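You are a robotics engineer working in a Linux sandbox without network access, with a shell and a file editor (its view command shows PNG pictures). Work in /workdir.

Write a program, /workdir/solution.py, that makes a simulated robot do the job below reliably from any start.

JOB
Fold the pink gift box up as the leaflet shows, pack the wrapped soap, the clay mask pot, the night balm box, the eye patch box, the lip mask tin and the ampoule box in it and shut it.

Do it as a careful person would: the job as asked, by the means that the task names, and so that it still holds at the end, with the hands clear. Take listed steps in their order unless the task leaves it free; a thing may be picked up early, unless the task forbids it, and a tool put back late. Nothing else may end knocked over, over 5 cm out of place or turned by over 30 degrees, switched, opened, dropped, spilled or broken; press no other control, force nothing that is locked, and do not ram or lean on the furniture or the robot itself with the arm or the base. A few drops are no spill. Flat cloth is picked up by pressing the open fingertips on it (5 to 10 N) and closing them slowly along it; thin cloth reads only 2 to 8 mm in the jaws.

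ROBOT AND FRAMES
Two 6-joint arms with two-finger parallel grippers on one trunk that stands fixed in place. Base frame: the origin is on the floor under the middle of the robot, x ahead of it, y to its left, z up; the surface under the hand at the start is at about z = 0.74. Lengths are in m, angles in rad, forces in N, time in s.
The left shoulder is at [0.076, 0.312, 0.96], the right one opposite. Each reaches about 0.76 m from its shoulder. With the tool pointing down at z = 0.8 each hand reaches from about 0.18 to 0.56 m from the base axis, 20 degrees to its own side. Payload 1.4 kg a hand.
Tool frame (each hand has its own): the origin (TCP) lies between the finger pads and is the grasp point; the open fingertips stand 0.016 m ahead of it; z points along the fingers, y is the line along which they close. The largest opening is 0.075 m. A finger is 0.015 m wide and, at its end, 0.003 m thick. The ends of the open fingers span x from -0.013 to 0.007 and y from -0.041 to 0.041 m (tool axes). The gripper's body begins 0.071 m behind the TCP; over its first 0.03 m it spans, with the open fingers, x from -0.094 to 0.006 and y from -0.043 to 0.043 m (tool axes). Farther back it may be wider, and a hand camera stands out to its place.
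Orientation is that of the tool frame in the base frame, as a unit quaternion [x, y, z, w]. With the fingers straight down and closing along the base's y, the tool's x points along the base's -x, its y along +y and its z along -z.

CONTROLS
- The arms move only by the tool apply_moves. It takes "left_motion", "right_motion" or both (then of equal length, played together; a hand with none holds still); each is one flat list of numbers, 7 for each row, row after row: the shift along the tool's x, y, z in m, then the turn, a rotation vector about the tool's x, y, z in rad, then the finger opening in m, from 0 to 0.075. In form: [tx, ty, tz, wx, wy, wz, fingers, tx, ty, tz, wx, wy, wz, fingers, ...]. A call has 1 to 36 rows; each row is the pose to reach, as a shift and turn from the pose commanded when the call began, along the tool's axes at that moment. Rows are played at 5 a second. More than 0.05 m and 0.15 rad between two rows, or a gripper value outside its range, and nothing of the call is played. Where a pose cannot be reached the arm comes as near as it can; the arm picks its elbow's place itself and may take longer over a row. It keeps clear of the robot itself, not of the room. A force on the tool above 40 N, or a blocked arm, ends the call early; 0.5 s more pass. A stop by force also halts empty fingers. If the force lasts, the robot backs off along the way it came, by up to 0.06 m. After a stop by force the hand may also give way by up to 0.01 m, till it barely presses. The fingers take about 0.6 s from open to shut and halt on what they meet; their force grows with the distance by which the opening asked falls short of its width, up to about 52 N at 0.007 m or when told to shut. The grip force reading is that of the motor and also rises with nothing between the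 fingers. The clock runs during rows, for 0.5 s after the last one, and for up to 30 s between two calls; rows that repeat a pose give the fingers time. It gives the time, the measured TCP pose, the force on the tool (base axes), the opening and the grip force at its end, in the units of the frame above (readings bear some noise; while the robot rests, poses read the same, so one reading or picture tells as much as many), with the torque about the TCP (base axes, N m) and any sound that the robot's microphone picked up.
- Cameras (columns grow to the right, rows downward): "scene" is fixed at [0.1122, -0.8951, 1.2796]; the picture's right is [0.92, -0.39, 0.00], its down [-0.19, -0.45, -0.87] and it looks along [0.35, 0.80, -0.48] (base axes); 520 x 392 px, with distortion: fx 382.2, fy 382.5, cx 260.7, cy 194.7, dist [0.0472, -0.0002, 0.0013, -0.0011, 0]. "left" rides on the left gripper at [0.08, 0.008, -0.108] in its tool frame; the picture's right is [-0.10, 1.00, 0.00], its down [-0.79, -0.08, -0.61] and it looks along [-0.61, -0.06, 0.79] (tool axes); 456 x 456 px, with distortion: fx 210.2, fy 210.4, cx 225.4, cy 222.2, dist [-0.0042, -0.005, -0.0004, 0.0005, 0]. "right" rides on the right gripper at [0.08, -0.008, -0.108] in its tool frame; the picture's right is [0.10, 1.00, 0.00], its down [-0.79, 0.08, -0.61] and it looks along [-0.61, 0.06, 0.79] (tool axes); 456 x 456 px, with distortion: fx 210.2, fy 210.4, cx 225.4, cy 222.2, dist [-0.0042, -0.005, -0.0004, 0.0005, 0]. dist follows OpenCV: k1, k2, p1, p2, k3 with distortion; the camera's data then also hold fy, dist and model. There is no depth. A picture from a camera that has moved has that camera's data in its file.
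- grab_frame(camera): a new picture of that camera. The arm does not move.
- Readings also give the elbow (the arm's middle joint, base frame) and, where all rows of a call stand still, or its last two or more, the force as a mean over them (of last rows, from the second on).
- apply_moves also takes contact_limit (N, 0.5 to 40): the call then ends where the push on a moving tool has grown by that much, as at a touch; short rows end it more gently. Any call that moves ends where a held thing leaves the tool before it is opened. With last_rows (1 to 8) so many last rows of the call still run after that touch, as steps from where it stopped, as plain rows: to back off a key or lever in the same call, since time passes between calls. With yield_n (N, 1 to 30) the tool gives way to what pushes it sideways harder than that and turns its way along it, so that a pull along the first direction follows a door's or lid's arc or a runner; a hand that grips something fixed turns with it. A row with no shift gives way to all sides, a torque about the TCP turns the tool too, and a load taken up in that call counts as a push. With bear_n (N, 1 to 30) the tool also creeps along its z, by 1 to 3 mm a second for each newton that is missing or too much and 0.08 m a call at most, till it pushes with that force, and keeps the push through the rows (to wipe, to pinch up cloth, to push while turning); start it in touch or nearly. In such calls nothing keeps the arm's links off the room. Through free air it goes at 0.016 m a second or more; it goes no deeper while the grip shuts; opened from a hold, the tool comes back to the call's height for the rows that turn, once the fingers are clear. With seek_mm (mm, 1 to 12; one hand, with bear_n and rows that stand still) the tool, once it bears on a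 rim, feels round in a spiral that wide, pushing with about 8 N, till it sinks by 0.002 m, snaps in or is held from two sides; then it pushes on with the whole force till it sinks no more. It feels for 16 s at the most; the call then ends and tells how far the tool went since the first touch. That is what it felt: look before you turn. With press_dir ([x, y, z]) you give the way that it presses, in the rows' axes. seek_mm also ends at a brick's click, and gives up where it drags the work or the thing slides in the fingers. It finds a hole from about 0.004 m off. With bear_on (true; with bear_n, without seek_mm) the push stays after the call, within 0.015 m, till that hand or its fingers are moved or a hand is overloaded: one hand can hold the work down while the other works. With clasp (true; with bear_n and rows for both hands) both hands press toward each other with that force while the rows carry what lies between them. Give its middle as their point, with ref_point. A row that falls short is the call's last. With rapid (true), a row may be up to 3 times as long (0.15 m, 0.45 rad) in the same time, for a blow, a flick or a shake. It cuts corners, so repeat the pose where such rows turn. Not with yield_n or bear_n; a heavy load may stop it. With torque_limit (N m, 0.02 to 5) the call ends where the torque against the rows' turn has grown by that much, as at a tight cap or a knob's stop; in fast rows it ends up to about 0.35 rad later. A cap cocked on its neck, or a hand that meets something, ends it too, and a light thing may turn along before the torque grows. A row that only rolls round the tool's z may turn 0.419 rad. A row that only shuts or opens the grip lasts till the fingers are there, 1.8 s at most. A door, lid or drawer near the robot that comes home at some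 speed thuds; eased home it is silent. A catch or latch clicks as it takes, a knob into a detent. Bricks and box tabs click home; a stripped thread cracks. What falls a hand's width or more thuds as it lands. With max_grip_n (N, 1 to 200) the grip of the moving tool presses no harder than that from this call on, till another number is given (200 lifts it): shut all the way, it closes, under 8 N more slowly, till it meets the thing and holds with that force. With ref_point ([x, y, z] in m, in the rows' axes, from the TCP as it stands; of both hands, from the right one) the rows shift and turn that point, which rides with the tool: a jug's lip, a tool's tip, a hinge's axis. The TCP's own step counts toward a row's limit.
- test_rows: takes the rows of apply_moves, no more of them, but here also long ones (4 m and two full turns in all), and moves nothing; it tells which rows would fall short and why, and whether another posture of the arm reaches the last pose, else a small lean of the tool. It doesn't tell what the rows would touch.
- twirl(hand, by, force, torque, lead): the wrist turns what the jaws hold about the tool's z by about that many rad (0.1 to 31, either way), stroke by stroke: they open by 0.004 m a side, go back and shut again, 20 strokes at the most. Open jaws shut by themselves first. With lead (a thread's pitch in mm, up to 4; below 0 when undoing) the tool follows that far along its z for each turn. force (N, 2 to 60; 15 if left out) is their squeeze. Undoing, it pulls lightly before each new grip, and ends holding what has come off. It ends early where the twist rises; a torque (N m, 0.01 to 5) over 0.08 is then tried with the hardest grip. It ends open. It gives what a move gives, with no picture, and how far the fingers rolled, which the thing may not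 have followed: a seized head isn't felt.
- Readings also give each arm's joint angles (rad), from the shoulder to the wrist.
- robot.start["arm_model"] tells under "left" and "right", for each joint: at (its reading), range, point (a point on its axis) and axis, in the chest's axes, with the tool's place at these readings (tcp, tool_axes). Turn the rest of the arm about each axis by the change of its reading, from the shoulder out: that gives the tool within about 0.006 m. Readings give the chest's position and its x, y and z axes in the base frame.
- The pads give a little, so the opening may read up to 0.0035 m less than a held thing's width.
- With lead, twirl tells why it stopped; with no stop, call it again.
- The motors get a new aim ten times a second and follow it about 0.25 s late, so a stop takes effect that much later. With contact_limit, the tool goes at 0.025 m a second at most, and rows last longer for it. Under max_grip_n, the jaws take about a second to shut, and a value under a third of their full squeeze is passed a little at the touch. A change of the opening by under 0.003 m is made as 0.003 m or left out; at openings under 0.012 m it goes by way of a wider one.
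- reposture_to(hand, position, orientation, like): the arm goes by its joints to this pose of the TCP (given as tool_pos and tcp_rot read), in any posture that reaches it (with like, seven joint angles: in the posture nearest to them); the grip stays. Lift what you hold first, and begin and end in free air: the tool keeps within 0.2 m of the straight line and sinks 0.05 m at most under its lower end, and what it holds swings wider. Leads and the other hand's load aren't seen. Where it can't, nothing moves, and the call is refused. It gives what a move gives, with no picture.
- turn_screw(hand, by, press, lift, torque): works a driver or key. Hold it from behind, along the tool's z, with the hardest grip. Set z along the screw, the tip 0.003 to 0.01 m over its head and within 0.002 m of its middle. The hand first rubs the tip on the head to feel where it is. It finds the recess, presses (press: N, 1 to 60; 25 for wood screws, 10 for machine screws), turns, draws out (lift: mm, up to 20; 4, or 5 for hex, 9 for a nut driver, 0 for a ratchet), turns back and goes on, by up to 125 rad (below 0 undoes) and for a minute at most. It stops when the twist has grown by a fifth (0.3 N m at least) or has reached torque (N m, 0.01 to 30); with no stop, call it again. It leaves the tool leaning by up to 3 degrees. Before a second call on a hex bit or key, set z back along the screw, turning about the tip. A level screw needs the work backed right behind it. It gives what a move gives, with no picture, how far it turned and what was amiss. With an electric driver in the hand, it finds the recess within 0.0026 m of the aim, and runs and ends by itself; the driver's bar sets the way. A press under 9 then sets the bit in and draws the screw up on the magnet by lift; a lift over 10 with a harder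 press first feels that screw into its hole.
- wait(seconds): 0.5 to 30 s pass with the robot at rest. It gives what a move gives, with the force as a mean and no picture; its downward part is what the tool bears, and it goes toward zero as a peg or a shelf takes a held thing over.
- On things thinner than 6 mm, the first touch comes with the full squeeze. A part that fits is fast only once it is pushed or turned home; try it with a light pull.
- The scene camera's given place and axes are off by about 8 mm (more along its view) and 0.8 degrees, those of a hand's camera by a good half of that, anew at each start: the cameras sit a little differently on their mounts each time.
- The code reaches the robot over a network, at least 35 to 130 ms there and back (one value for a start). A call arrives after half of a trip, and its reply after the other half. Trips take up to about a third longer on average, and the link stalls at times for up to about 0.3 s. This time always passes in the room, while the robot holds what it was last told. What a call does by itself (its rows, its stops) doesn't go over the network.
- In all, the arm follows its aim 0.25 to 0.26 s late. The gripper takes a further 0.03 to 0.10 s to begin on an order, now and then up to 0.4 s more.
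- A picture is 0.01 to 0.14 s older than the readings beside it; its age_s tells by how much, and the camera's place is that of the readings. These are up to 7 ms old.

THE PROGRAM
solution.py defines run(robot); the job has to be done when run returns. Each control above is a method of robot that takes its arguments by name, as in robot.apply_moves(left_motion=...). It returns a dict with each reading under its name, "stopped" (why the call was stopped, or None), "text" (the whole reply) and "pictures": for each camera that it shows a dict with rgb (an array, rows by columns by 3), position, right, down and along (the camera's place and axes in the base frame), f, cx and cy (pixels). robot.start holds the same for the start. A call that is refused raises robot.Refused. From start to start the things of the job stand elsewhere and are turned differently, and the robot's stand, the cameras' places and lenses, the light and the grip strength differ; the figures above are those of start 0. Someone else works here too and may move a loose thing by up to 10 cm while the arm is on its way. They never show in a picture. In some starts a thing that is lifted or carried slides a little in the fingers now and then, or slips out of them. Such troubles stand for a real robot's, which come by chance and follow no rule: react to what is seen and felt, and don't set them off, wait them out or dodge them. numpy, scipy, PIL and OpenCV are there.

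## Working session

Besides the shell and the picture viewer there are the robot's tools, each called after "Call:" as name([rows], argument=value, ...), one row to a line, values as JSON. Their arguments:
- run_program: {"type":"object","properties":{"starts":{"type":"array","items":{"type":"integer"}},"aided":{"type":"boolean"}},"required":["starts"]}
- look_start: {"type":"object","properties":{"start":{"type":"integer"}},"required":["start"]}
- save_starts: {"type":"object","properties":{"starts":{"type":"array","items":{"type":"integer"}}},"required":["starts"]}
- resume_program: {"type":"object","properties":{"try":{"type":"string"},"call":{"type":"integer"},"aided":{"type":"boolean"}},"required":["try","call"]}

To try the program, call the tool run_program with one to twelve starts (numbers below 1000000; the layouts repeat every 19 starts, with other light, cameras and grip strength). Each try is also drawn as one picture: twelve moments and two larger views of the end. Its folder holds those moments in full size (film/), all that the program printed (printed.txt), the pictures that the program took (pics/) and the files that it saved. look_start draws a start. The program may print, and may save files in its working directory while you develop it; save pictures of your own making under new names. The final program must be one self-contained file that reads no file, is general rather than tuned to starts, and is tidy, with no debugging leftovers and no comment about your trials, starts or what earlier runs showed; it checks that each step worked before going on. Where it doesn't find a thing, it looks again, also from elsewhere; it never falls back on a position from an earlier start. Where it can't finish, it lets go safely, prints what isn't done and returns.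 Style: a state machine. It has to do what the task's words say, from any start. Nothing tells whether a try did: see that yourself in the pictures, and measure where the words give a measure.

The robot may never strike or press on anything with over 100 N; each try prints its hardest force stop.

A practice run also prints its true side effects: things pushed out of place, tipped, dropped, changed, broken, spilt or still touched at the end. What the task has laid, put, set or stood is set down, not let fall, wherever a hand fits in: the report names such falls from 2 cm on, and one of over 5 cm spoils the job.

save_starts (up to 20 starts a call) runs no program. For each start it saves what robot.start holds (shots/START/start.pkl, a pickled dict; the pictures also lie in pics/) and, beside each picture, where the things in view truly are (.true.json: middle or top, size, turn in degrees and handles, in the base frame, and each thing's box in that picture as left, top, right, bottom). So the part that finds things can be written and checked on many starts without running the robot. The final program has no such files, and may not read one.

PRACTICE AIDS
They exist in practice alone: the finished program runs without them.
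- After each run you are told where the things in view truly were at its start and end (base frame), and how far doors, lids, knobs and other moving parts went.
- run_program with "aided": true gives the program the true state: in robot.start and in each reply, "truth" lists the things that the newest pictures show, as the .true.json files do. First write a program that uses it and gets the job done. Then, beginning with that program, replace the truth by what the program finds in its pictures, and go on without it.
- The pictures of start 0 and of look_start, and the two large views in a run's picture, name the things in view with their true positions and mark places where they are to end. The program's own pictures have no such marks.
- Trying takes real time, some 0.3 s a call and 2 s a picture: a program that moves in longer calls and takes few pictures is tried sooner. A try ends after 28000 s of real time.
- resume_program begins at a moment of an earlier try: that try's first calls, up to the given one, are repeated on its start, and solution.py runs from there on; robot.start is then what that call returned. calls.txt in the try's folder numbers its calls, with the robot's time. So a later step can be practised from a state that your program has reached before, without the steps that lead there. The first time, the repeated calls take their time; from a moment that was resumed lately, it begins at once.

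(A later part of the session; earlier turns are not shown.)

Call:
run_program(starts=[102,103,104,105,106,107,108,109,110,111,112,113], aided=false)

```text
start 102: the program ran to its end; ended at 1416 s after 887 calls; force stops 0; side effects: none; picture: runs/098_start102/film.png
truly, at the start (base frame, m): pink gift box middle [0.457, -0.307, 0.741], turned -175.0 degrees; wrapped soap middle [0.512, 0.141, 0.755], turned -94.0 degrees; pink gift box inside top [0.457, -0.308, 0.742], turned -175.0 degrees; clay mask pot middle [0.515, 0.051, 0.755], turned -77.0 degrees; night balm box middle [0.595, 0.053, 0.755], turned -95.0 degrees; eye patch box middle [0.432, 0.139, 0.754], turned -85.0 degrees; lip mask tin middle [0.435, 0.049, 0.753], turned -98.0 degrees; ampoule box middle [0.592, 0.143, 0.753], turned -86.0 degrees; pink gift box right front ear middle [0.328, -0.216, 0.741], turned to -0.0 degrees (shut 90.0, open 0.0); pink gift box inner wall middle [0.444, -0.15, 0.741], turned to -0.0 degrees (shut 90.0, open 0.0); pink gift box wall top middle [0.447, -0.178, 0.741], turned to -0.0 degrees (shut 90.0, open 0.0); pink gift box right side middle [0.336, -0.317, 0.741], turned to 0.0 degrees (shut 90.0, open 0.0); pink gift box front wall middle [0.449, -0.206, 0.741], turned to -0.0 degrees (shut 90.0, open 0.0); goods tray middle [0.513, 0.096, 0.747], turned -89.0 degrees; pink gift box right back ear middle [0.344, -0.416, 0.741], turned to 0.0 degrees (shut 90.0, open 0.0); pink gift box left front ear middle [0.57, -0.196, 0.741], turned to -0.0 degrees (shut 90.0, open 0.0)
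truly, at the end (base frame, m): pink gift box middle [0.293, -0.088, 0.741], turned -178.0 degrees; pink gift box back wall middle [0.295, -0.164, 0.767], turned to 87.8 degrees (shut 90.0, open 0.0); pink gift box right back ear middle [0.227, -0.162, 0.767], turned to 89.5 degrees (shut 90.0, open 0.0); pink gift box lid middle [0.293, -0.094, 0.79], turned to 94.6 degrees (shut 90.0, open 0.0); pink gift box right lid wing middle [0.204, -0.093, 0.77], turned to 99.5 degrees (shut 90.0, open 0.0); pink gift box right side middle [0.197, -0.091, 0.767], turned to 89.7 degrees (shut 90.0, open 0.0); pink gift box left side middle [0.389, -0.086, 0.767], turned to 91.4 degrees (shut 90.0, open 0.0); pink gift box wall top middle [0.291, -0.016, 0.793], turned to 86.8 degrees (shut 90.0, open 0.0); pink gift box lid flap middle [0.292, -0.022, 0.765], turned to 85.3 degrees (shut 90.0, open 0.0); pink gift box inner wall middle [0.291, -0.019, 0.768], turned to 92.4 degrees (shut 90.0, open 0.0); pink gift box front wall middle [0.291, -0.013, 0.767], turned to 89.5 degrees (shut 90.0, open 0.0); goods tray middle [0.513, 0.096, 0.747], turned -89.0 degrees
truly, parts that move: pink gift box right front ear turns from 90 (shut) to 0 (open) degrees: -0 at the start, -58 to 142.6 on the way, 89.6 at the end; pink gift box inner wall turns from 90 (shut) to 0 (open) degrees: -0 at the start, -0.2 to 156.5 on the way, 92.4 at the end; pink gift box wall top turns from 90 (shut) to 0 (open) degrees: -0 at the start, -2.1 to 88.5 on the way, 86.8 at the end; pink gift box right side turns from 90 (shut) to 0 (open) degrees: 0 at the start, 0 to 161.9 on the way, 89.7 at the end; pink gift box front wall turns from 90 (shut) to 0 (open) degrees: -0 at the start, -1.1 to 91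 on the way, 89.5 at the end; pink gift box right back ear turns from 90 (shut) to 0 (open) degrees: 0 at the start, -58.4 to 172 on the way, 89.5 at the end; pink gift box left front ear turns from 90 (shut) to 0 (open) degrees: -0 at the start, -28.3 to 142.9 on the way, 89.6 at the end; pink gift box back wall turns from 90 (shut) to 0 (open) degrees: -0 at the start, -1.3 to 90.5 on the way, 87.8 at the end
The box is packed and shut.

start 103: the program ran to its end; ended at 1491 s after 939 calls; force stops 0; side effects: none; picture: runs/098_start103/film.png
truly, at the start (base frame, m): pink gift box middle [0.49, -0.119, 0.741], turned 157.0 degrees; wrapped soap middle [0.626, 0.322, 0.755], turned -97.0 degrees; pink gift box inside top [0.49, -0.12, 0.742], turned 157.0 degrees; clay mask pot middle [0.623, 0.233, 0.755], turned -80.0 degrees; night balm box middle [0.703, 0.23, 0.755], turned -98.0 degrees; eye patch box middle [0.546, 0.325, 0.754], turned -88.0 degrees; lip mask tin middle [0.543, 0.235, 0.753], turned -101.0 degrees; ampoule box middle [0.706, 0.32, 0.753], turned -89.0 degrees; pink gift box right side middle [0.378, -0.072, 0.741], turned to -0.0 degrees (shut 90.0, open 0.0); pink gift box right back ear middle [0.34, -0.164, 0.741], turned to 0.0 degrees (shut 90.0, open 0.0); pink gift box right front ear middle [0.417, 0.022, 0.741], turned to -0.0 degrees (shut 90.0, open 0.0); pink gift box right lid wing middle [0.309, -0.261, 0.741], turned to 0.0 degrees (shut 90.0, open 0.0); pink gift box back wall middle [0.452, -0.212, 0.741], turned to -0.0 degrees (shut 90.0, open 0.0); pink gift box front wall middle [0.529, -0.026, 0.741], turned to -0.0 degrees (shut 90.0, open 0.0); pink gift box wall top middle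 [0.54, 0.0, 0.741], turned to 0.0 degrees (shut 90.0, open 0.0); pink gift box inner wall middle [0.551, 0.026, 0.741], turned to 0.0 degrees (shut 90.0, open 0.0)
truly, at the end (base frame, m): pink gift box middle [0.488, -0.024, 0.741], turned 159.0 degrees; wrapped soap middle [0.427, -0.027, 0.753], turned -110.0 degrees; clay mask pot middle [0.449, 0.027, 0.753], turned 6.0 degrees; pink gift box right back ear middle [0.399, -0.068, 0.766], turned to 89.5 degrees (shut 90.0, open 0.0); pink gift box back wall middle [0.461, -0.095, 0.767], turned to 87.8 degrees (shut 90.0, open 0.0); goods tray middle [0.625, 0.277, 0.747], turned -92.0 degrees; pink gift box right side middle [0.399, 0.01, 0.767], turned to 90.9 degrees (shut 90.0, open 0.0); pink gift box right lid wing middle [0.404, 0.005, 0.77], turned to 99.6 degrees (shut 90.0, open 0.0); pink gift box wall top middle [0.514, 0.043, 0.793], turned to 87.6 degrees (shut 90.0, open 0.0); pink gift box lid middle [0.486, -0.03, 0.79], turned to 94.6 degrees (shut 90.0, open 0.0)
truly, parts that move: pink gift box right side turns from 90 (shut) to 0 (open) degrees: -0 at the start, -0 to 158.6 on the way, 90.9 at the end; pink gift box right back ear turns from 90 (shut) to 0 (open) degrees: 0 at the start, -46.1 to 172 on the way, 89.5 at the end; pink gift box right front ear turns from 90 (shut) to 0 (open) degrees: -0 at the start, -45.7 to 145.2 on the way, 89.6 at the end; pink gift box right lid wing turns from 90 (shut) to 0 (open) degrees: 0 at the start, 0 to 172 on the way, 99.6 at the end; pink gift box back wall turns from 90 (shut) to 0 (open) degrees: -0 at the start, -1.2 to 90.6 on the way, 87.8 at the end; pink gift box front wall turns from 90 (shut) to 0 (open) degrees: -0 at the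 start, -1.3 to 91.6 on the way, 89.5 at the end; pink gift box wall top turns from 90 (shut) to 0 (open) degrees: 0 at the start, -1.3 to 89.6 on the way, 87.6 at the end; pink gift box inner wall turns from 90 (shut) to 0 (open) degrees: 0 at the start, -0.1 to 156.5 on the way, 91.6 at the end
The box is packed and shut.

start 104: the program ran to its end; ended at 1437 s after 927 calls; force stops 1, the hardest at 42 N; side effects: none; picture: runs/098_start104/film.png
truly, at the start (base frame, m): pink gift box middle [0.409, -0.27, 0.741], turned 173.0 degrees; wrapped soap middle [0.524, 0.125, 0.755], turned -103.0 degrees; pink gift box inside top [0.409, -0.271, 0.742], turned 173.0 degrees; clay mask pot middle [0.512, 0.036, 0.755], turned -86.0 degrees; night balm box middle [0.591, 0.025, 0.755], turned -104.0 degrees; eye patch box middle [0.445, 0.136, 0.754], turned -94.0 degrees; lip mask tin middle [0.433, 0.047, 0.753], turned -107.0 degrees; ampoule box middle [0.604, 0.114, 0.753], turned -95.0 degrees; pink gift box right front ear middle [0.3, -0.155, 0.741], turned to -0.0 degrees (shut 90.0, open 0.0); pink gift box right side middle [0.288, -0.256, 0.741], turned to 0.0 degrees (shut 90.0, open 0.0); pink gift box inner wall middle [0.427, -0.114, 0.741], turned to 0.0 degrees (shut 90.0, open 0.0); pink gift box wall top middle [0.424, -0.142, 0.741], turned to -0.0 degrees (shut 90.0, open 0.0); pink gift box front wall middle [0.421, -0.17, 0.741], turned to -0.0 degrees (shut 90.0, open 0.0); goods tray middle [0.518, 0.08, 0.747], turned -98.0 degrees; pink gift box right back ear middle [0.277, -0.356, 0.741], turned to 0.0 degrees (shut 90.0, open 0.0); pink gift box left front ear middle [0.542, -0.184, 0.741], turned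 to -0.0 degrees (shut 90.0, open 0.0)
truly, at the end (base frame, m): pink gift box middle [0.36, -0.071, 0.741], turned 176.0 degrees; clay mask pot middle [0.31, -0.038, 0.753], turned -46.0 degrees; night balm box middle [0.417, -0.052, 0.753], turned 176.0 degrees; lip mask tin middle [0.362, -0.041, 0.751], turned -112.0 degrees; pink gift box back wall middle [0.355, -0.146, 0.767], turned to 87.9 degrees (shut 90.0, open 0.0); pink gift box lid middle [0.36, -0.076, 0.791], turned to 93.4 degrees (shut 90.0, open 0.0); pink gift box right lid wing middle [0.271, -0.067, 0.771], turned to 99.4 degrees (shut 90.0, open 0.0); pink gift box right side middle [0.265, -0.064, 0.767], turned to 90.4 degrees (shut 90.0, open 0.0); pink gift box left side middle [0.456, -0.078, 0.767], turned to 90.5 degrees (shut 90.0, open 0.0); pink gift box wall top middle [0.365, 0.002, 0.793], turned to 87.8 degrees (shut 90.0, open 0.0); pink gift box front wall middle [0.365, 0.004, 0.767], turned to 89.5 degrees (shut 90.0, open 0.0); pink gift box lid flap middle [0.365, -0.005, 0.768], turned to 86.5 degrees (shut 90.0, open 0.0); pink gift box inner wall middle [0.365, -0.001, 0.768], turned to 91.4 degrees (shut 90.0, open 0.0); goods tray middle [0.52, 0.085, 0.747], turned -99.0 degrees
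truly, parts that move: pink gift box right front ear turns from 90 (shut) to 0 (open) degrees: -0 at the start, -41.3 to 145.4 on the way, 89.6 at the end; pink gift box right side turns from 90 (shut) to 0 (open) degrees: 0 at the start, 0 to 157.4 on the way, 90.4 at the end; pink gift box inner wall turns from 90 (shut) to 0 (open) degrees: 0 at the start, -0.3 to 156.5 on the way, 91.4 at the end; pink gift box wall top turns from 90 (shut) to 0 (open) degrees: -0 at the start, -2.1 to 89.7 on the way, 87.8 at the end; pink gift box front wall turns from 90 (shut) to 0 (open) degrees: -0 at the start, -1.1 to 90.9 on the way, 89.5 at the end; pink gift box right back ear turns from 90 (shut) to 0 (open) degrees: 0 at the start, -41.7 to 172 on the way, 91.3 at the end; pink gift box left front ear turns from 90 (shut) to 0 (open) degrees: -0 at the start, -20.5 to 146.7 on the way, 89.6 at the end; pink gift box back wall turns from 90 (shut) to 0 (open) degrees: -0 at the start, -1.1 to 90.5 on the way, 87.9 at the end
fold the lid's wings and flap: the right hand was stopped: stopped in row 8 (right hand): the force on the tool passed its limit at 42 N (the readings are from after the stop); the commanded pose is now the measured one
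The box is packed and shut.

start 105: the program ran to its end; ended at 1548 s after 1037 calls; force stops 1, the hardest at 46 N; side effects: none; picture: runs/098_start105/film.png
truly, at the start (base frame, m): pink gift box middle [0.428, -0.233, 0.741], turned 166.0 degrees; wrapped soap middle [0.551, 0.161, 0.755], turned -92.0 degrees; pink gift box inside top [0.427, -0.234, 0.742], turned 166.0 degrees; clay mask pot middle [0.556, 0.071, 0.755], turned -75.0 degrees; night balm box middle [0.636, 0.075, 0.755], turned -93.0 degrees; eye patch box middle [0.471, 0.157, 0.754], turned -83.0 degrees; lip mask tin middle [0.476, 0.067, 0.753], turned -96.0 degrees; ampoule box middle [0.631, 0.165, 0.753], turned -84.0 degrees; pink gift box right front ear middle [0.334, -0.105, 0.741], turned to -0.0 degrees (shut 90.0, open 0.0); pink gift box right side middle [0.309, -0.203, 0.741], turned to -0.0 degrees (shut 90.0, open 0.0); pink gift box front wall middle [0.452, -0.135, 0.741], turned to -0.0 degrees (shut 90.0, open 0.0); pink gift box wall top middle [0.459, -0.108, 0.741], turned to -0.0 degrees (shut 90.0, open 0.0); pink gift box inner wall middle [0.466, -0.081, 0.741], turned to -0.0 degrees (shut 90.0, open 0.0); pink gift box right back ear middle [0.285, -0.3, 0.741], turned to 0.0 degrees (shut 90.0, open 0.0); goods tray middle [0.554, 0.116, 0.747], turned -87.0 degrees; pink gift box back wall middle [0.403, -0.331, 0.741], turned to -0.0 degrees (shut 90.0, open 0.0)
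truly, at the end (base frame, m): pink gift box middle [0.387, -0.097, 0.741], turned 177.0 degrees; clay mask pot middle [0.338, -0.063, 0.753], turned -154.0 degrees; night balm box middle [0.44, -0.07, 0.753], turned -93.0 degrees; lip mask tin middle [0.393, -0.06, 0.751], turned -57.0 degrees; pink gift box right back ear middle [0.314, -0.166, 0.767], turned to 89.7 degrees (shut 90.0, open 0.0); pink gift box back wall middle [0.383, -0.173, 0.767], turned to 87.8 degrees (shut 90.0, open 0.0); pink gift box right lid wing middle [0.298, -0.095, 0.771], turned to 99.1 degrees (shut 90.0, open 0.0); pink gift box right side middle [0.291, -0.092, 0.767], turned to 89.5 degrees (shut 90.0, open 0.0); pink gift box lid middle [0.387, -0.103, 0.791], turned to 94.1 degrees (shut 90.0, open 0.0); pink gift box left side middle [0.482, -0.103, 0.767], turned to 91.4 degrees (shut 90.0, open 0.0); pink gift box wall top middle [0.391, -0.025, 0.793], turned to 87.7 degrees (shut 90.0, open 0.0); pink gift box lid flap middle [0.391, -0.031, 0.766], turned to 85.8 degrees (shut 90.0, open 0.0); pink gift box inner wall middle [0.391, -0.028, 0.768], turned to 91.5 degrees (shut 90.0, open 0.0); pink gift box front wall middle [0.391, -0.023, 0.767], turned to 89.5 degrees (shut 90.0, open 0.0); goods tray middle [0.554, 0.116, 0.747], turned -87.0 degrees
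truly, parts that move: pink gift box right front ear turns from 90 (shut) to 0 (open) degrees: -0 at the start, -42.1 to 142 on the way, 89.6 at the end; pink gift box right side turns from 90 (shut) to 0 (open) degrees: -0 at the start, -0 to 157.6 on the way, 89.5 at the end; pink gift box front wall turns from 90 (shut) to 0 (open) degrees: -0 at the start, -2.4 to 91 on the way, 89.5 at the end; pink gift box wall top turns from 90 (shut) to 0 (open) degrees: -0 at the start, -1.2 to 89.4 on the way, 87.7 at the end; pink gift box inner wall turns from 90 (shut) to 0 (open) degrees: -0 at the start, -0.2 to 156.4 on the way, 91.5 at the end; pink gift box right back ear turns from 90 (shut) to 0 (open) degrees: 0 at the start, -42.5 to 172 on the way, 89.7 at the end; pink gift box back wall turns from 90 (shut) to 0 (open) degrees: -0 at the start, -2.2 to 90.5 on the way, 87.8 at the end; pink gift box left side turns from 90 (shut) to 0 (open) degrees: -0 at the start, -0 to 155.7 on the way, 91.4 at the end
fold the lid's wings and flap: the right hand was stopped: out of reach
fold the lid's wings and flap: the right hand was stopped: stopped in row 9 (right hand): the force on the tool passed its limit at 46 N (the readings are from after the stop); the commanded pose is now the measured one
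The box is packed and shut.

start 106: the program ran to its end; ended at 1484 s after 904 calls; force stops 1, the hardest at 44 N; side effects: none; picture: runs/098_start106/film.png
truly, at the start (base frame, m): pink gift box middle [0.401, -0.216, 0.741], turned -167.0 degrees; wrapped soap middle [0.509, 0.158, 0.755], turned -96.0 degrees; pink gift box inside top [0.401, -0.217, 0.742], turned -167.0 degrees; clay mask pot middle [0.508, 0.068, 0.755], turned -79.0 degrees; night balm box middle [0.588, 0.067, 0.755], turned -97.0 degrees; eye patch box middle [0.429, 0.159, 0.754], turned -87.0 degrees; lip mask tin middle [0.428, 0.069, 0.753], turned -100.0 degrees; ampoule box middle [0.589, 0.157, 0.753], turned -88.0 degrees; pink gift box right front ear middle [0.26, -0.144, 0.741], turned to -0.0 degrees (shut 90.0, open 0.0); pink gift box inner wall middle [0.366, -0.063, 0.741], turned to 0.0 degrees (shut 90.0, open 0.0); pink gift box wall top middle [0.373, -0.09, 0.741], turned to -0.0 degrees (shut 90.0, open 0.0); pink gift box front wall middle [0.379, -0.118, 0.741], turned to -0.0 degrees (shut 90.0, open 0.0); pink gift box right side middle [0.282, -0.243, 0.741], turned to 0.0 degrees (shut 90.0, open 0.0); goods tray middle [0.509, 0.113, 0.747], turned -91.0 degrees; pink gift box left front ear middle [0.497, -0.09, 0.741], turned to -0.0 degrees (shut 90.0, open 0.0); pink gift box right back ear middle [0.304, -0.34, 0.741], turned to 0.0 degrees (shut 90.0, open 0.0)
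truly, at the end (base frame, m): pink gift box middle [0.326, -0.107, 0.741], turned -174.0 degrees; pink gift box right back ear middle [0.265, -0.186, 0.767], turned to 89.5 degrees (shut 90.0, open 0.0); pink gift box back wall middle [0.333, -0.182, 0.767], turned to 87.9 degrees (shut 90.0, open 0.0); pink gift box lid middle [0.326, -0.113, 0.79], turned to 94.6 degrees (shut 90.0, open 0.0); pink gift box right lid wing middle [0.236, -0.119, 0.77], turned to 94.6 degrees (shut 90.0, open 0.0); pink gift box right side middle [0.23, -0.117, 0.767], turned to 89.6 degrees (shut 90.0, open 0.0); pink gift box left side middle [0.421, -0.098, 0.767], turned to 91.1 degrees (shut 90.0, open 0.0); pink gift box wall top middle [0.319, -0.035, 0.793], turned to 87.0 degrees (shut 90.0, open 0.0); pink gift box lid flap middle [0.319, -0.041, 0.765], turned to 85.3 degrees (shut 90.0, open 0.0); pink gift box inner wall middle [0.319, -0.038, 0.768], turned to 92.2 degrees (shut 90.0, open 0.0); pink gift box front wall middle [0.318, -0.033, 0.767], turned to 89.5 degrees (shut 90.0, open 0.0); goods tray middle [0.509, 0.113, 0.747], turned -90.0 degrees
truly, parts that move: pink gift box right front ear turns from 90 (shut) to 0 (open) degrees: -0 at the start, -39.8 to 144.2 on the way, 89.6 at the end; pink gift box inner wall turns from 90 (shut) to 0 (open) degrees: 0 at the start, -0.2 to 156.4 on the way, 92.2 at the end; pink gift box wall top turns from 90 (shut) to 0 (open) degrees: -0 at the start, -0.2 to 88.9 on the way, 87 at the end; pink gift box front wall turns from 90 (shut) to 0 (open) degrees: -0 at the start, -1.7 to 90.8 on the way, 89.5 at the end; pink gift box right side turns from 90 (shut) to 0 (open) degrees: 0 at the start, 0 to 156.9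 on the way, 89.6 at the end; pink gift box left front ear turns from 90 (shut) to 0 (open) degrees: -0 at the start, -32 to 143.4 on the way, 89.6 at the end; pink gift box right back ear turns from 90 (shut) to 0 (open) degrees: 0 at the start, -40.2 to 172 on the way, 89.5 at the end; pink gift box back wall turns from 90 (shut) to 0 (open) degrees: -0 at the start, -1.3 to 90.5 on the way, 87.9 at the end
fold the lid's wings and flap: the right hand was stopped: out of reach
fold the lid's wings and flap: the right hand was stopped: stopped in row 11 (right hand): the force on the tool passed its limit at 44 N (the readings are from after the stop); the commanded pose is now the measured one
The box is packed and shut.

start 107: the program ran to its end; ended at 1526 s after 952 calls; force stops 1, the hardest at 40 N; side effects: none; picture: runs/098_start107/film.png
truly, at the start (base frame, m): pink gift box middle [0.396, -0.145, 0.741], turned 174.0 degrees; wrapped soap middle [0.52, 0.223, 0.755], turned -95.0 degrees; pink gift box inside top [0.396, -0.146, 0.742], turned 174.0 degrees; clay mask pot middle [0.52, 0.133, 0.755], turned -78.0 degrees; night balm box middle [0.6, 0.133, 0.755], turned -96.0 degrees; eye patch box middle [0.44, 0.223, 0.754], turned -86.0 degrees; lip mask tin middle [0.44, 0.133, 0.753], turned -99.0 degrees; ampoule box middle [0.6, 0.223, 0.753], turned -87.0 degrees; pink gift box right front ear middle [0.285, -0.032, 0.741], turned to -0.0 degrees (shut 90.0, open 0.0); pink gift box right side middle [0.274, -0.133, 0.741], turned to 0.0 degrees (shut 90.0, open 0.0); pink gift box front wall middle [0.406, -0.045, 0.741], turned to -0.0 degrees (shut 90.0, open 0.0); pink gift box wall top middle [0.409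, -0.017, 0.741], turned to -0.0 degrees (shut 90.0, open 0.0); pink gift box inner wall middle [0.412, 0.011, 0.741], turned to -0.0 degrees (shut 90.0, open 0.0); pink gift box right back ear middle [0.264, -0.232, 0.741], turned to 0.0 degrees (shut 90.0, open 0.0); goods tray middle [0.52, 0.178, 0.747], turned -90.0 degrees; pink gift box back wall middle [0.385, -0.245, 0.741], turned to -0.0 degrees (shut 90.0, open 0.0)
truly, at the end (base frame, m): pink gift box middle [0.378, -0.02, 0.741], turned 172.0 degrees; pink gift box back wall middle [0.367, -0.095, 0.767], turned to 88.0 degrees (shut 90.0, open 0.0); pink gift box wall top middle [0.388, 0.052, 0.793], turned to 89.0 degrees (shut 90.0, open 0.0); goods tray middle [0.52, 0.178, 0.747], turned -90.0 degrees; pink gift box front wall middle [0.388, 0.054, 0.767], turned to 89.5 degrees (shut 90.0, open 0.0); pink gift box inner wall middle [0.388, 0.049, 0.767], turned to 90.2 degrees (shut 90.0, open 0.0); pink gift box lid flap middle [0.387, 0.046, 0.765], turned to 85.4 degrees (shut 90.0, open 0.0); pink gift box lid middle [0.377, -0.025, 0.79], turned to 94.5 degrees (shut 90.0, open 0.0); pink gift box right lid wing middle [0.289, -0.01, 0.77], turned to 99.5 degrees (shut 90.0, open 0.0); pink gift box right side middle [0.283, -0.006, 0.767], turned to 89.6 degrees (shut 90.0, open 0.0); pink gift box left side middle [0.472, -0.033, 0.767], turned to 91.5 degrees (shut 90.0, open 0.0)
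truly, parts that move: pink gift box right front ear turns from 90 (shut) to 0 (open) degrees: -0 at the start, -65.1 to 144 on the way, 89.6 at the end; pink gift box right side turns from 90 (shut) to 0 (open) degrees: 0 at the start, 0 to 163.8 on the way, 89.6 at the end; pink gift box front wall turns from 90 (shut) to 0 (open) degrees: -0 at the start, -1 to 90.5 on the way, 89.5 at the end; pink gift box wall top turns from 90 (shut) to 0 (open) degrees: -0 at the start, -2 to 89.5 on the way, 89 at the end; pink gift box inner wall turns from 90 (shut) to 0 (open) degrees: -0 at the start, -0.5 to 156.4 on the way, 90.2 at the end; pink gift box right back ear turns from 90 (shut) to 0 (open) degrees: 0 at the start, -65.7 to 172 on the way, 91.7 at the end; pink gift box back wall turns from 90 (shut) to 0 (open) degrees: -0 at the start, -1.2 to 90.6 on the way, 88 at the end; pink gift box left side turns from 90 (shut) to 0 (open) degrees: 0 at the start, 0 to 151.3 on the way, 91.5 at the end
fold the front wall over: the right hand was stopped: stopped in row 6 (right hand): the force on the tool passed its limit at 40 N (the readings are from after the stop); the commanded pose is now the measured one
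The box is packed and shut.

start 108: the program ran to its end; ended at 1436 s after 855 calls; force stops 0; side effects: none; picture: runs/098_start108/film.png
truly, at the start (base frame, m): pink gift box middle [0.437, -0.239, 0.741], turned 166.0 degrees; wrapped soap middle [0.506, 0.166, 0.755], turned -93.0 degrees; pink gift box inside top [0.436, -0.24, 0.742], turned 166.0 degrees; clay mask pot middle [0.509, 0.076, 0.755], turned -76.0 degrees; night balm box middle [0.589, 0.079, 0.755], turned -94.0 degrees; eye patch box middle [0.426, 0.163, 0.754], turned -84.0 degrees; lip mask tin middle [0.429, 0.073, 0.753], turned -97.0 degrees; ampoule box middle [0.586, 0.169, 0.753], turned -85.0 degrees; pink gift box right front ear middle [0.343, -0.111, 0.741], turned to -0.0 degrees (shut 90.0, open 0.0); pink gift box right side middle [0.318, -0.209, 0.741], turned to 0.0 degrees (shut 90.0, open 0.0); pink gift box front wall middle [0.461, -0.141, 0.741], turned to -0.0 degrees (shut 90.0, open 0.0); pink gift box wall top middle [0.468, -0.114, 0.741], turned to -0.0 degrees (shut 90.0, open 0.0); pink gift box right back ear middle [0.294, -0.306, 0.741], turned to 0.0 degrees (shut 90.0, open 0.0); pink gift box inner wall middle [0.475, -0.087, 0.741], turned to -0.0 degrees (shut 90.0, open 0.0); pink gift box back wall middle [0.412, -0.337, 0.741], turned to -0.0 degrees (shut 90.0, open 0.0); pink gift box right lid wing middle [0.278, -0.407, 0.741], turned to 0.0 degrees (shut 90.0, open 0.0)
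truly, at the end (base frame, m): pink gift box middle [0.359, -0.076, 0.741], turned -172.0 degrees; clay mask pot middle [0.303, -0.053, 0.753], turned -96.0 degrees; night balm box middle [0.407, -0.039, 0.753], turned -172.0 degrees; lip mask tin middle [0.355, -0.044, 0.751], turned -29.0 degrees; pink gift box back wall middle [0.369, -0.15, 0.767], turned to 90.0 degrees (shut 90.0, open 0.0); pink gift box right lid wing middle [0.271, -0.088, 0.77], turned to 100.1 degrees (shut 90.0, open 0.0); pink gift box right side middle [0.263, -0.089, 0.767], turned to 89.4 degrees (shut 90.0, open 0.0); pink gift box lid middle [0.359, -0.079, 0.79], turned to 92.5 degrees (shut 90.0, open 0.0); pink gift box left side middle [0.454, -0.063, 0.767], turned to 90.3 degrees (shut 90.0, open 0.0); pink gift box wall top middle [0.349, -0.004, 0.793], turned to 85.4 degrees (shut 90.0, open 0.0); goods tray middle [0.508, 0.121, 0.747], turned -88.0 degrees; pink gift box lid flap middle [0.35, -0.009, 0.765], turned to 87.7 degrees (shut 90.0, open 0.0); pink gift box inner wall middle [0.349, -0.007, 0.768], turned to 93.7 degrees (shut 90.0, open 0.0); pink gift box front wall middle [0.349, -0.002, 0.767], turned to 89.5 degrees (shut 90.0, open 0.0)
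truly, parts that move: pink gift box right front ear turns from 90 (shut) to 0 (open) degrees: -0 at the start, -42.3 to 144.2 on the way, 89.6 at the end; pink gift box right side turns from 90 (shut) to 0 (open) degrees: 0 at the start, 0 to 157.5 on the way, 89.4 at the end; pink gift box front wall turns from 90 (shut) to 0 (open) degrees: -0 at the start, -1.8 to 91 on the way, 89.5 at the end; pink gift box wall top turns from 90 (shut) to 0 (open) degrees: -0 at the start, -1.9 to 87.4 on the way, 85.4 at the end; pink gift box right back ear turns from 90 (shut) to 0 (open) degrees: 0 at the start, -42.7 to 172 on the way, 89.6 at the end; pink gift box inner wall turns from 90 (shut) to 0 (open) degrees: -0 at the start, -0.2 to 156.5 on the way, 93.7 at the end; pink gift box back wall turns from 90 (shut) to 0 (open) degrees: -0 at the start, -1.9 to 90.5 on the way, 90 at the end; pink gift box right lid wing turns from 90 (shut) to 0 (open) degrees: 0 at the start, 0 to 172 on the way, 100.1 at the end
The box is packed and shut.

start 109: the program ran to its end; ended at 1476 s after 977 calls; force stops 2, the hardest at 45 N; side effects: none; picture: runs/098_start109/film.png
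truly, at the start (base frame, m): pink gift box middle [0.397, -0.091, 0.741], turned -179.0 degrees; wrapped soap middle [0.524, 0.278, 0.755], turned -104.0 degrees; pink gift box inside top [0.397, -0.092, 0.742], turned -179.0 degrees; clay mask pot middle [0.51, 0.189, 0.755], turned -87.0 degrees; night balm box middle [0.589, 0.177, 0.755], turned -105.0 degrees; eye patch box middle [0.445, 0.29, 0.754], turned -95.0 degrees; lip mask tin middle [0.431, 0.201, 0.753], turned -108.0 degrees; ampoule box middle [0.603, 0.266, 0.753], turned -96.0 degrees; pink gift box right side middle [0.275, -0.094, 0.741], turned to 0.0 degrees (shut 90.0, open 0.0); pink gift box right front ear middle [0.273, 0.008, 0.741], turned to -0.0 degrees (shut 90.0, open 0.0); pink gift box front wall middle [0.395, 0.01, 0.741], turned to -0.0 degrees (shut 90.0, open 0.0); pink gift box right back ear middle [0.277, -0.193, 0.741], turned to 0.0 degrees (shut 90.0, open 0.0); pink gift box wall top middle [0.394, 0.038, 0.741], turned to -0.0 degrees (shut 90.0, open 0.0); pink gift box inner wall middle [0.393, 0.066, 0.741], turned to -0.0 degrees (shut 90.0, open 0.0); pink gift box back wall middle [0.399, -0.191, 0.741], turned to -0.0 degrees (shut 90.0, open 0.0); pink gift box right lid wing middle [0.289, -0.295, 0.741], turned to 0.0 degrees (shut 90.0, open 0.0)
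truly, at the end (base frame, m): pink gift box middle [0.379, 0.032, 0.741], turned -177.0 degrees; clay mask pot middle [0.323, 0.059, 0.753], turned -85.0 degrees; night balm box middle [0.432, 0.064, 0.753], turned -177.0 degrees; lip mask tin middle [0.379, 0.06, 0.751], turned -46.0 degrees; pink gift box wall top middle [0.375, 0.104, 0.793], turned to 88.8 degrees (shut 90.0, open 0.0); pink gift box front wall middle [0.375, 0.107, 0.767], turned to 89.5 degrees (shut 90.0, open 0.0); pink gift box inner wall middle [0.376, 0.101, 0.768], turned to 90.4 degrees (shut 90.0, open 0.0); pink gift box lid flap middle [0.376, 0.099, 0.765], turned to 87.7 degrees (shut 90.0, open 0.0); goods tray middle [0.517, 0.233, 0.747], turned -99.0 degrees; pink gift box right lid wing middle [0.29, 0.027, 0.77], turned to 99.3 degrees (shut 90.0, open 0.0); pink gift box right side middle [0.283, 0.027, 0.767], turned to 89.4 degrees (shut 90.0, open 0.0); pink gift box back wall middle [0.382, -0.043, 0.767], turned to 90.0 degrees (shut 90.0, open 0.0); pink gift box lid middle [0.379, 0.028, 0.79], turned to 92.5 degrees (shut 90.0, open 0.0); pink gift box left side middle [0.475, 0.036, 0.767], turned to 89.4 degrees (shut 90.0, open 0.0)
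truly, parts that move: pink gift box right side turns from 90 (shut) to 0 (open) degrees: 0 at the start, 0 to 155.7 on the way, 89.4 at the end; pink gift box right front ear turns from 90 (shut) to 0 (open) degrees: -0 at the start, -34.8 to 142.5 on the way, 89.6 at the end; pink gift box front wall turns from 90 (shut) to 0 (open) degrees: -0 at the start, -0.9 to 91.3 on the way, 89.5 at the end; pink gift box right back ear turns from 90 (shut) to 0 (open) degrees: 0 at the start, -35.1 to 172 on the way, 89.6 at the end; pink gift box wall top turns from 90 (shut) to 0 (open) degrees: -0 at the start, -2 to 90.8 on the way, 88.8 at the end; pink gift box inner wall turns from 90 (shut) to 0 (open) degrees: -0 at the start, -0.5 to 156.5 on the way, 90.4 at the end; pink gift box back wall turns from 90 (shut) to 0 (open) degrees: -0 at the start, -1.1 to 90.5 on the way, 90 at the end; pink gift box right lid wing turns from 90 (shut) to 0 (open) degrees: 0 at the start, 0 to 172 on the way, 99.3 at the end
fold the lid's wings and flap: the right hand was stopped: stopped in row 8 (right hand): the force on the tool passed its limit at 45 N (the readings are from after the stop); the commanded pose is now the measured one
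fold the lid's wings and flap: the right hand was stopped: stopped in row 8 (right hand): the force on the tool passed its limit at 45 N (the readings are from after the stop); the commanded pose is now the measured one
The box is packed and shut.

start 110: the program ran to its end; ended at 1692 s after 1065 calls; force stops 1, the hardest at 46 N; side effects: none; picture: runs/098_start110/film.png
truly, at the start (base frame, m): pink gift box middle [0.496, -0.226, 0.741], turned 176.0 degrees; wrapped soap middle [0.625, 0.176, 0.755], turned -103.0 degrees; pink gift box inside top [0.496, -0.227, 0.742], turned 176.0 degrees; clay mask pot middle [0.614, 0.087, 0.755], turned -86.0 degrees; night balm box middle [0.693, 0.076, 0.755], turned -104.0 degrees; eye patch box middle [0.546, 0.186, 0.754], turned -94.0 degrees; lip mask tin middle [0.534, 0.097, 0.753], turned -107.0 degrees; ampoule box middle [0.705, 0.165, 0.753], turned -95.0 degrees; pink gift box right front ear middle [0.382, -0.116, 0.741], turned to -0.0 degrees (shut 90.0, open 0.0); pink gift box right side middle [0.375, -0.217, 0.741], turned to 0.0 degrees (shut 90.0, open 0.0); pink gift box wall top middle [0.506, -0.097, 0.741], turned to -0.0 degrees (shut 90.0, open 0.0); pink gift box front wall middle [0.504, -0.126, 0.741], turned to -0.0 degrees (shut 90.0, open 0.0); pink gift box right back ear middle [0.368, -0.317, 0.741], turned to 0.0 degrees (shut 90.0, open 0.0); pink gift box inner wall middle [0.508, -0.07, 0.741], turned to -0.0 degrees (shut 90.0, open 0.0); pink gift box back wall middle [0.489, -0.327, 0.741], turned to -0.0 degrees (shut 90.0, open 0.0); goods tray middle [0.619, 0.131, 0.747], turned -98.0 degrees
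truly, at the end (base frame, m): pink gift box middle [0.41, -0.078, 0.741], turned 178.0 degrees; pink gift box back wall middle [0.407, -0.153, 0.767], turned to 87.8 degrees (shut 90.0, open 0.0); pink gift box right lid wing middle [0.32, -0.076, 0.772], turned to 99.2 degrees (shut 90.0, open 0.0); pink gift box right side middle [0.314, -0.074, 0.767], turned to 91.4 degrees (shut 90.0, open 0.0); pink gift box lid middle [0.409, -0.083, 0.792], turned to 93.1 degrees (shut 90.0, open 0.0); pink gift box left side middle [0.506, -0.081, 0.767], turned to 89.5 degrees (shut 90.0, open 0.0); pink gift box wall top middle [0.413, -0.005, 0.793], turned to 88.4 degrees (shut 90.0, open 0.0); pink gift box lid flap middle [0.412, -0.011, 0.769], turned to 86.8 degrees (shut 90.0, open 0.0); pink gift box inner wall middle [0.412, -0.008, 0.768], turned to 90.8 degrees (shut 90.0, open 0.0); pink gift box front wall middle [0.413, -0.003, 0.767], turned to 89.5 degrees (shut 90.0, open 0.0)
truly, parts that move: pink gift box right front ear turns from 90 (shut) to 0 (open) degrees: -0 at the start, -49.7 to 141.9 on the way, 89.6 at the end; pink gift box right side turns from 90 (shut) to 0 (open) degrees: 0 at the start, 0 to 159.7 on the way, 91.4 at the end; pink gift box wall top turns from 90 (shut) to 0 (open) degrees: -0 at the start, -0.1 to 90.2 on the way, 88.4 at the end; pink gift box front wall turns from 90 (shut) to 0 (open) degrees: -0 at the start, -2.9 to 91.4 on the way, 89.5 at the end; pink gift box right back ear turns from 90 (shut) to 0 (open) degrees: 0 at the start, -50.2 to 172 on the way, 91.1 at the end; pink gift box inner wall turns from 90 (shut) to 0 (open) degrees: -0 at the start, -0 to 156.4 on the way, 90.8 at the end; pink gift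 box back wall turns from 90 (shut) to 0 (open) degrees: -0 at the start, -1.7 to 90.5 on the way, 87.8 at the end; pink gift box left side turns from 90 (shut) to 0 (open) degrees: 0 at the start, 0 to 153.5 on the way, 89.5 at the end
pack the goods: the left hand was stopped: stopped in row 5 (left hand): the held thing left the tool; the commanded pose is now the measured one
The box is packed and shut.

start 111: the program ran to its end; ended at 1630 s after 1059 calls; force stops 0; side effects: none; picture: runs/098_start111/film.png
truly, at the start (base frame, m): pink gift box middle [0.386, -0.267, 0.741], turned 159.0 degrees; wrapped soap middle [0.506, 0.116, 0.755], turned -90.0 degrees; pink gift box inside top [0.386, -0.268, 0.742], turned 159.0 degrees; clay mask pot middle [0.513, 0.026, 0.755], turned -73.0 degrees; night balm box middle [0.593, 0.032, 0.755], turned -91.0 degrees; eye patch box middle [0.426, 0.109, 0.754], turned -81.0 degrees; lip mask tin middle [0.434, 0.019, 0.753], turned -94.0 degrees; ampoule box middle [0.586, 0.122, 0.753], turned -82.0 degrees; pink gift box right front ear middle [0.309, -0.129, 0.741], turned to -0.0 degrees (shut 90.0, open 0.0); pink gift box right side middle [0.272, -0.223, 0.741], turned to -0.0 degrees (shut 90.0, open 0.0); pink gift box right back ear middle [0.237, -0.317, 0.741], turned to 0.0 degrees (shut 90.0, open 0.0); pink gift box front wall middle [0.422, -0.173, 0.741], turned to -0.0 degrees (shut 90.0, open 0.0); pink gift box wall top middle [0.432, -0.147, 0.741], turned to -0.0 degrees (shut 90.0, open 0.0); pink gift box inner wall middle [0.442, -0.121, 0.741], turned to -0.0 degrees (shut 90.0, open 0.0); pink gift box back wall middle [0.35, -0.361, 0.741], turned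 to -0.0 degrees (shut 90.0, open 0.0); pink gift box right lid wing middle [0.209, -0.415, 0.741], turned to 0.0 degrees (shut 90.0, open 0.0)
truly, at the end (base frame, m): pink gift box middle [0.3, -0.118, 0.741], turned -180.0 degrees; clay mask pot middle [0.247, -0.093, 0.753], turned 2.0 degrees; night balm box middle [0.353, -0.093, 0.753], turned -179.0 degrees; lip mask tin middle [0.3, -0.09, 0.751], turned -169.0 degrees; pink gift box back wall middle [0.3, -0.193, 0.767], turned to 88.7 degrees (shut 90.0, open 0.0); pink gift box right back ear middle [0.232, -0.191, 0.767], turned to 89.5 degrees (shut 90.0, open 0.0); pink gift box lid middle [0.3, -0.123, 0.79], turned to 93.6 degrees (shut 90.0, open 0.0); pink gift box right lid wing middle [0.211, -0.121, 0.77], turned to 99.6 degrees (shut 90.0, open 0.0); pink gift box right side middle [0.204, -0.119, 0.767], turned to 89.4 degrees (shut 90.0, open 0.0); pink gift box left side middle [0.395, -0.118, 0.767], turned to 91.5 degrees (shut 90.0, open 0.0); pink gift box wall top middle [0.299, -0.046, 0.793], turned to 87.7 degrees (shut 90.0, open 0.0); pink gift box lid flap middle [0.299, -0.052, 0.765], turned to 86.4 degrees (shut 90.0, open 0.0); pink gift box inner wall middle [0.299, -0.049, 0.768], turned to 91.5 degrees (shut 90.0, open 0.0); pink gift box front wall middle [0.299, -0.043, 0.767], turned to 89.5 degrees (shut 90.0, open 0.0); goods tray middle [0.51, 0.071, 0.747], turned -85.0 degrees
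truly, parts that move: pink gift box right front ear turns from 90 (shut) to 0 (open) degrees: -0 at the start, -54.2 to 144.4 on the way, 89.6 at the end; pink gift box right side turns from 90 (shut) to 0 (open) degrees: -0 at the start, -0 to 160.8 on the way, 89.4 at the end; pink gift box right back ear turns from 90 (shut) to 0 (open) degrees: 0 at the start, -54.6 to 172 on the way, 89.5 at the end; pink gift box front wall turns from 90 (shut) to 0 (open) degrees: -0 at the start, -1.7 to 91.6 on the way, 89.5 at the end; pink gift box wall top turns from 90 (shut) to 0 (open) degrees: -0 at the start, -2.2 to 89.6 on the way, 87.7 at the end; pink gift box inner wall turns from 90 (shut) to 0 (open) degrees: -0 at the start, -0.6 to 156.4 on the way, 91.5 at the end; pink gift box back wall turns from 90 (shut) to 0 (open) degrees: -0 at the start, -1.1 to 90.5 on the way, 88.7 at the end; pink gift box right lid wing turns from 90 (shut) to 0 (open) degrees: 0 at the start, 0 to 172 on the way, 99.6 at the end
The box is packed and shut.

start 112: the program ran to its end; ended at 1455 s after 877 calls; force stops 0; side effects: none; picture: runs/098_start112/film.png
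truly, at the start (base frame, m): pink gift box middle [0.413, -0.183, 0.741], turned 180.0 degrees; wrapped soap middle [0.522, 0.223, 0.755], turned -92.0 degrees; pink gift box inside top [0.413, -0.184, 0.742], turned 180.0 degrees; clay mask pot middle [0.528, 0.133, 0.755], turned -75.0 degrees; night balm box middle [0.608, 0.138, 0.755], turned -93.0 degrees; eye patch box middle [0.442, 0.218, 0.754], turned -83.0 degrees; lip mask tin middle [0.448, 0.128, 0.753], turned -96.0 degrees; ampoule box middle [0.602, 0.228, 0.753], turned -84.0 degrees; pink gift box right front ear middle [0.291, -0.081, 0.741], turned to -0.0 degrees (shut 90.0, open 0.0); pink gift box right side middle [0.291, -0.182, 0.741], turned to 0.0 degrees (shut 90.0, open 0.0); pink gift box front wall middle [0.413, -0.082, 0.741], turned to -0.0 degrees (shut 90.0, open 0.0); pink gift box wall top middle [0.413, -0.053, 0.741], turned to -0.0 degrees (shut 90.0, open 0.0); pink gift box inner wall middle [0.413, -0.025, 0.741], turned to 0.0 degrees (shut 90.0, open 0.0); pink gift box right back ear middle [0.291, -0.282, 0.741], turned to 0.0 degrees (shut 90.0, open 0.0); pink gift box back wall middle [0.413, -0.283, 0.741], turned to -0.0 degrees (shut 90.0, open 0.0); pink gift box left front ear middle [0.535, -0.081, 0.741], turned to -0.0 degrees (shut 90.0, open 0.0)
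truly, at the end (base frame, m): pink gift box right back ear middle [0.256, -0.124, 0.767], turned to 90.0 degrees (shut 90.0, open 0.0); pink gift box back wall middle [0.324, -0.114, 0.767], turned to 87.8 degrees (shut 90.0, open 0.0); pink gift box right lid wing middle [0.222, -0.061, 0.77], turned to 99.6 degrees (shut 90.0, open 0.0); pink gift box right side middle [0.214, -0.059, 0.767], turned to 89.6 degrees (shut 90.0, open 0.0); pink gift box lid middle [0.31, -0.045, 0.79], turned to 94.6 degrees (shut 90.0, open 0.0); pink gift box wall top middle [0.294, 0.031, 0.793], turned to 90.5 degrees (shut 90.0, open 0.0); goods tray middle [0.525, 0.178, 0.747], turned -87.0 degrees; pink gift box front wall middle [0.293, 0.033, 0.767], turned to 89.5 degrees (shut 90.0, open 0.0); pink gift box inner wall middle [0.294, 0.028, 0.767], turned to 88.8 degrees (shut 90.0, open 0.0); pink gift box lid flap middle [0.295, 0.025, 0.765], turned to 85.1 degrees (shut 90.0, open 0.0); pink gift box left side middle [0.402, -0.021, 0.767], turned to 91.5 degrees (shut 90.0, open 0.0)
truly, parts that move: pink gift box right front ear turns from 90 (shut) to 0 (open) degrees: -0 at the start, -32.4 to 142.6 on the way, 89.6 at the end; pink gift box right side turns from 90 (shut) to 0 (open) degrees: 0 at the start, 0 to 154.9 on the way, 89.6 at the end; pink gift box front wall turns from 90 (shut) to 0 (open) degrees: -0 at the start, -1.6 to 90.6 on the way, 89.5 at the end; pink gift box wall top turns from 90 (shut) to 0 (open) degrees: -0 at the start, -0.2 to 92.4 on the way, 90.5 at the end; pink gift box inner wall turns from 90 (shut) to 0 (open) degrees: 0 at the start, 0 to 156.4 on the way, 88.8 at the end; pink gift box right back ear turns from 90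 (shut) to 0 (open) degrees: 0 at the start, -32.7 to 172 on the way, 90 at the end; pink gift box back wall turns from 90 (shut) to 0 (open) degrees: -0 at the start, -0.7 to 90.5 on the way, 87.8 at the end; pink gift box left front ear turns from 90 (shut) to 0 (open) degrees: -0 at the start, -21.2 to 145.6 on the way, 89.6 at the end
The box is packed and shut.

start 113: the program ran to its end; ended at 1460 s after 923 calls; force stops 0; side effects: none; picture: runs/098_start113/film.png
truly, at the start (base frame, m): pink gift box middle [0.317, -0.258, 0.741], turned -176.0 degrees; wrapped soap middle [0.478, 0.129, 0.755], turned -105.0 degrees; pink gift box inside top [0.317, -0.259, 0.742], turned -176.0 degrees; clay mask pot middle [0.462, 0.04, 0.755], turned -88.0 degrees; night balm box middle [0.541, 0.027, 0.755], turned -106.0 degrees; eye patch box middle [0.399, 0.143, 0.754], turned -96.0 degrees; lip mask tin middle [0.384, 0.054, 0.753], turned -109.0 degrees; ampoule box middle [0.557, 0.115, 0.753], turned -97.0 degrees; pink gift box inner wall middle [0.307, -0.101, 0.741], turned to -0.0 degrees (shut 90.0, open 0.0); pink gift box wall top middle [0.309, -0.129, 0.741], turned to -0.0 degrees (shut 90.0, open 0.0); pink gift box front wall middle [0.311, -0.158, 0.741], turned to -0.0 degrees (shut 90.0, open 0.0); pink gift box right front ear middle [0.189, -0.165, 0.741], turned to -0.0 degrees (shut 90.0, open 0.0); pink gift box left front ear middle [0.432, -0.149, 0.741], turned to -0.0 degrees (shut 90.0, open 0.0); pink gift box right side middle [0.195, -0.266, 0.741], turned to -0.0 degrees (shut 90.0, open 0.0); pink gift box left side middle [0.439, -0.25, 0.741], turned to 0.0 degrees (shut 90.0, open 0.0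); goods tray middle [0.47, 0.085, 0.747], turned -100.0 degrees
truly, at the end (base frame, m): pink gift box middle [0.348, -0.1, 0.741], turned 174.0 degrees; pink gift box right back ear middle [0.272, -0.165, 0.767], turned to 89.6 degrees (shut 90.0, open 0.0); pink gift box back wall middle [0.34, -0.175, 0.767], turned to 87.8 degrees (shut 90.0, open 0.0); pink gift box lid middle [0.347, -0.106, 0.792], turned to 93.1 degrees (shut 90.0, open 0.0); pink gift box right lid wing middle [0.259, -0.093, 0.772], turned to 99.6 degrees (shut 90.0, open 0.0); pink gift box right side middle [0.252, -0.09, 0.767], turned to 89.4 degrees (shut 90.0, open 0.0); pink gift box left side middle [0.443, -0.11, 0.767], turned to 91.5 degrees (shut 90.0, open 0.0); pink gift box wall top middle [0.356, -0.028, 0.793], turned to 87.7 degrees (shut 90.0, open 0.0); pink gift box lid flap middle [0.355, -0.034, 0.769], turned to 86.8 degrees (shut 90.0, open 0.0); pink gift box inner wall middle [0.355, -0.031, 0.768], turned to 91.5 degrees (shut 90.0, open 0.0); goods tray middle [0.47, 0.085, 0.747], turned -100.0 degrees; pink gift box front wall middle [0.356, -0.026, 0.767], turned to 89.5 degrees (shut 90.0, open 0.0)
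truly, parts that move: pink gift box inner wall turns from 90 (shut) to 0 (open) degrees: -0 at the start, -0 to 156.3 on the way, 91.5 at the end; pink gift box wall top turns from 90 (shut) to 0 (open) degrees: -0 at the start, -1.3 to 89.6 on the way, 87.7 at the end; pink gift box front wall turns from 90 (shut) to 0 (open) degrees: -0 at the start, -1.1 to 91.1 on the way, 89.5 at the end; pink gift box right front ear turns from 90 (shut) to 0 (open) degrees: -0 at the start, -40.8 to 144.8 on the way, 89.6 at the end; pink gift box left front ear turns from 90 (shut) to 0 (open) degrees: -0 at the start, -36.3 to 145.2 on the way, 89.6 at the end; pink gift box right side turns from 90 (shut) to 0 (open) degrees: -0 at the start, -0 to 157.4 on the way, 89.4 at the end; pink gift box left side turns from 90 (shut) to 0 (open) degrees: 0 at the start, 0 to 156.2 on the way, 91.5 at the end; pink gift box back wall turns from 90 (shut) to 0 (open) degrees: -0 at the start, -1.7 to 90.5 on the way, 87.8 at the end
The box is packed and shut.
```

```bash
cd /workdir && cat /tmp/inside.py && python3 /tmp/inside.py 098; mkdir -p bak_098; cp dev/p*.py solution.py bak_098/; cat dev/p[1-9]*_*.py | diff - solution.py | head; wc solution.py; ls
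```

```text
# for each run: the hand picture from over the box that shows the goods just before shutting, and the last one
import json,glob,re,sys,numpy as np,cv2
from PIL import Image
ims=[]
for R in sorted(glob.glob('/workdir/runs/%s_start*'%sys.argv[1]),key=lambda s:int(s.split('start')[-1])):
    fs=sorted((f for f in glob.glob(R+'/pics/*.png') if 'scene' not in f),key=lambda f:int(f.split('/')[-1].split('_')[0]))
    def rich(f):
        a=np.log(cv2.GaussianBlur(np.array(Image.open(f).convert('RGB')).astype(np.float32),(0,0),1.5)+4); t=a[...,::2]-a[...,1:2]
        return sum(min(((np.hypot(*(t-c).transpose(2,0,1))<0.2)&(a.mean(2)>3)).sum(),300) for c in ((0.95,0.08),(-0.32,0.45),(0.21,-1.05),(0.28,0.45),(-0.45,-0.45)))
    tail=fs[-9:]; sc=[rich(f) for f in tail]; best=max(range(len(tail)),key=lambda k:(min(sc[k],1300),k))
    o=[]
    for f in (tail[best],fs[-1]):
        a=np.array(Image.open(f).convert('RGB'))[:300,40:416]; a=(255*(a/255)**0.75).astype(np.uint8); a=cv2.resize(a,(282,225)); cv2.putText(a,R.split('start')[-1]+' '+f.split('/')[-1][:-4],(3,15),0,0.5,(255,255,0),1); o.append(a)
    ims.append(np.hstack(o))
while len(ims)%3: ims.append(0*ims[0])
Image.fromarray(np.vstack([np.hstack(ims[r:r+3]) for r in range(0,len(ims),3)])).save('/tmp/a.png')
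  2950  17073 141776 solution.py
__pycache__
bak_070
bak_077
bak_078
bak_079
bak_080
bak_081
bak_086
bak_089
bak_098
dev
dev_bak1
pics
runs
shots
solution.py
start0
states
v
```

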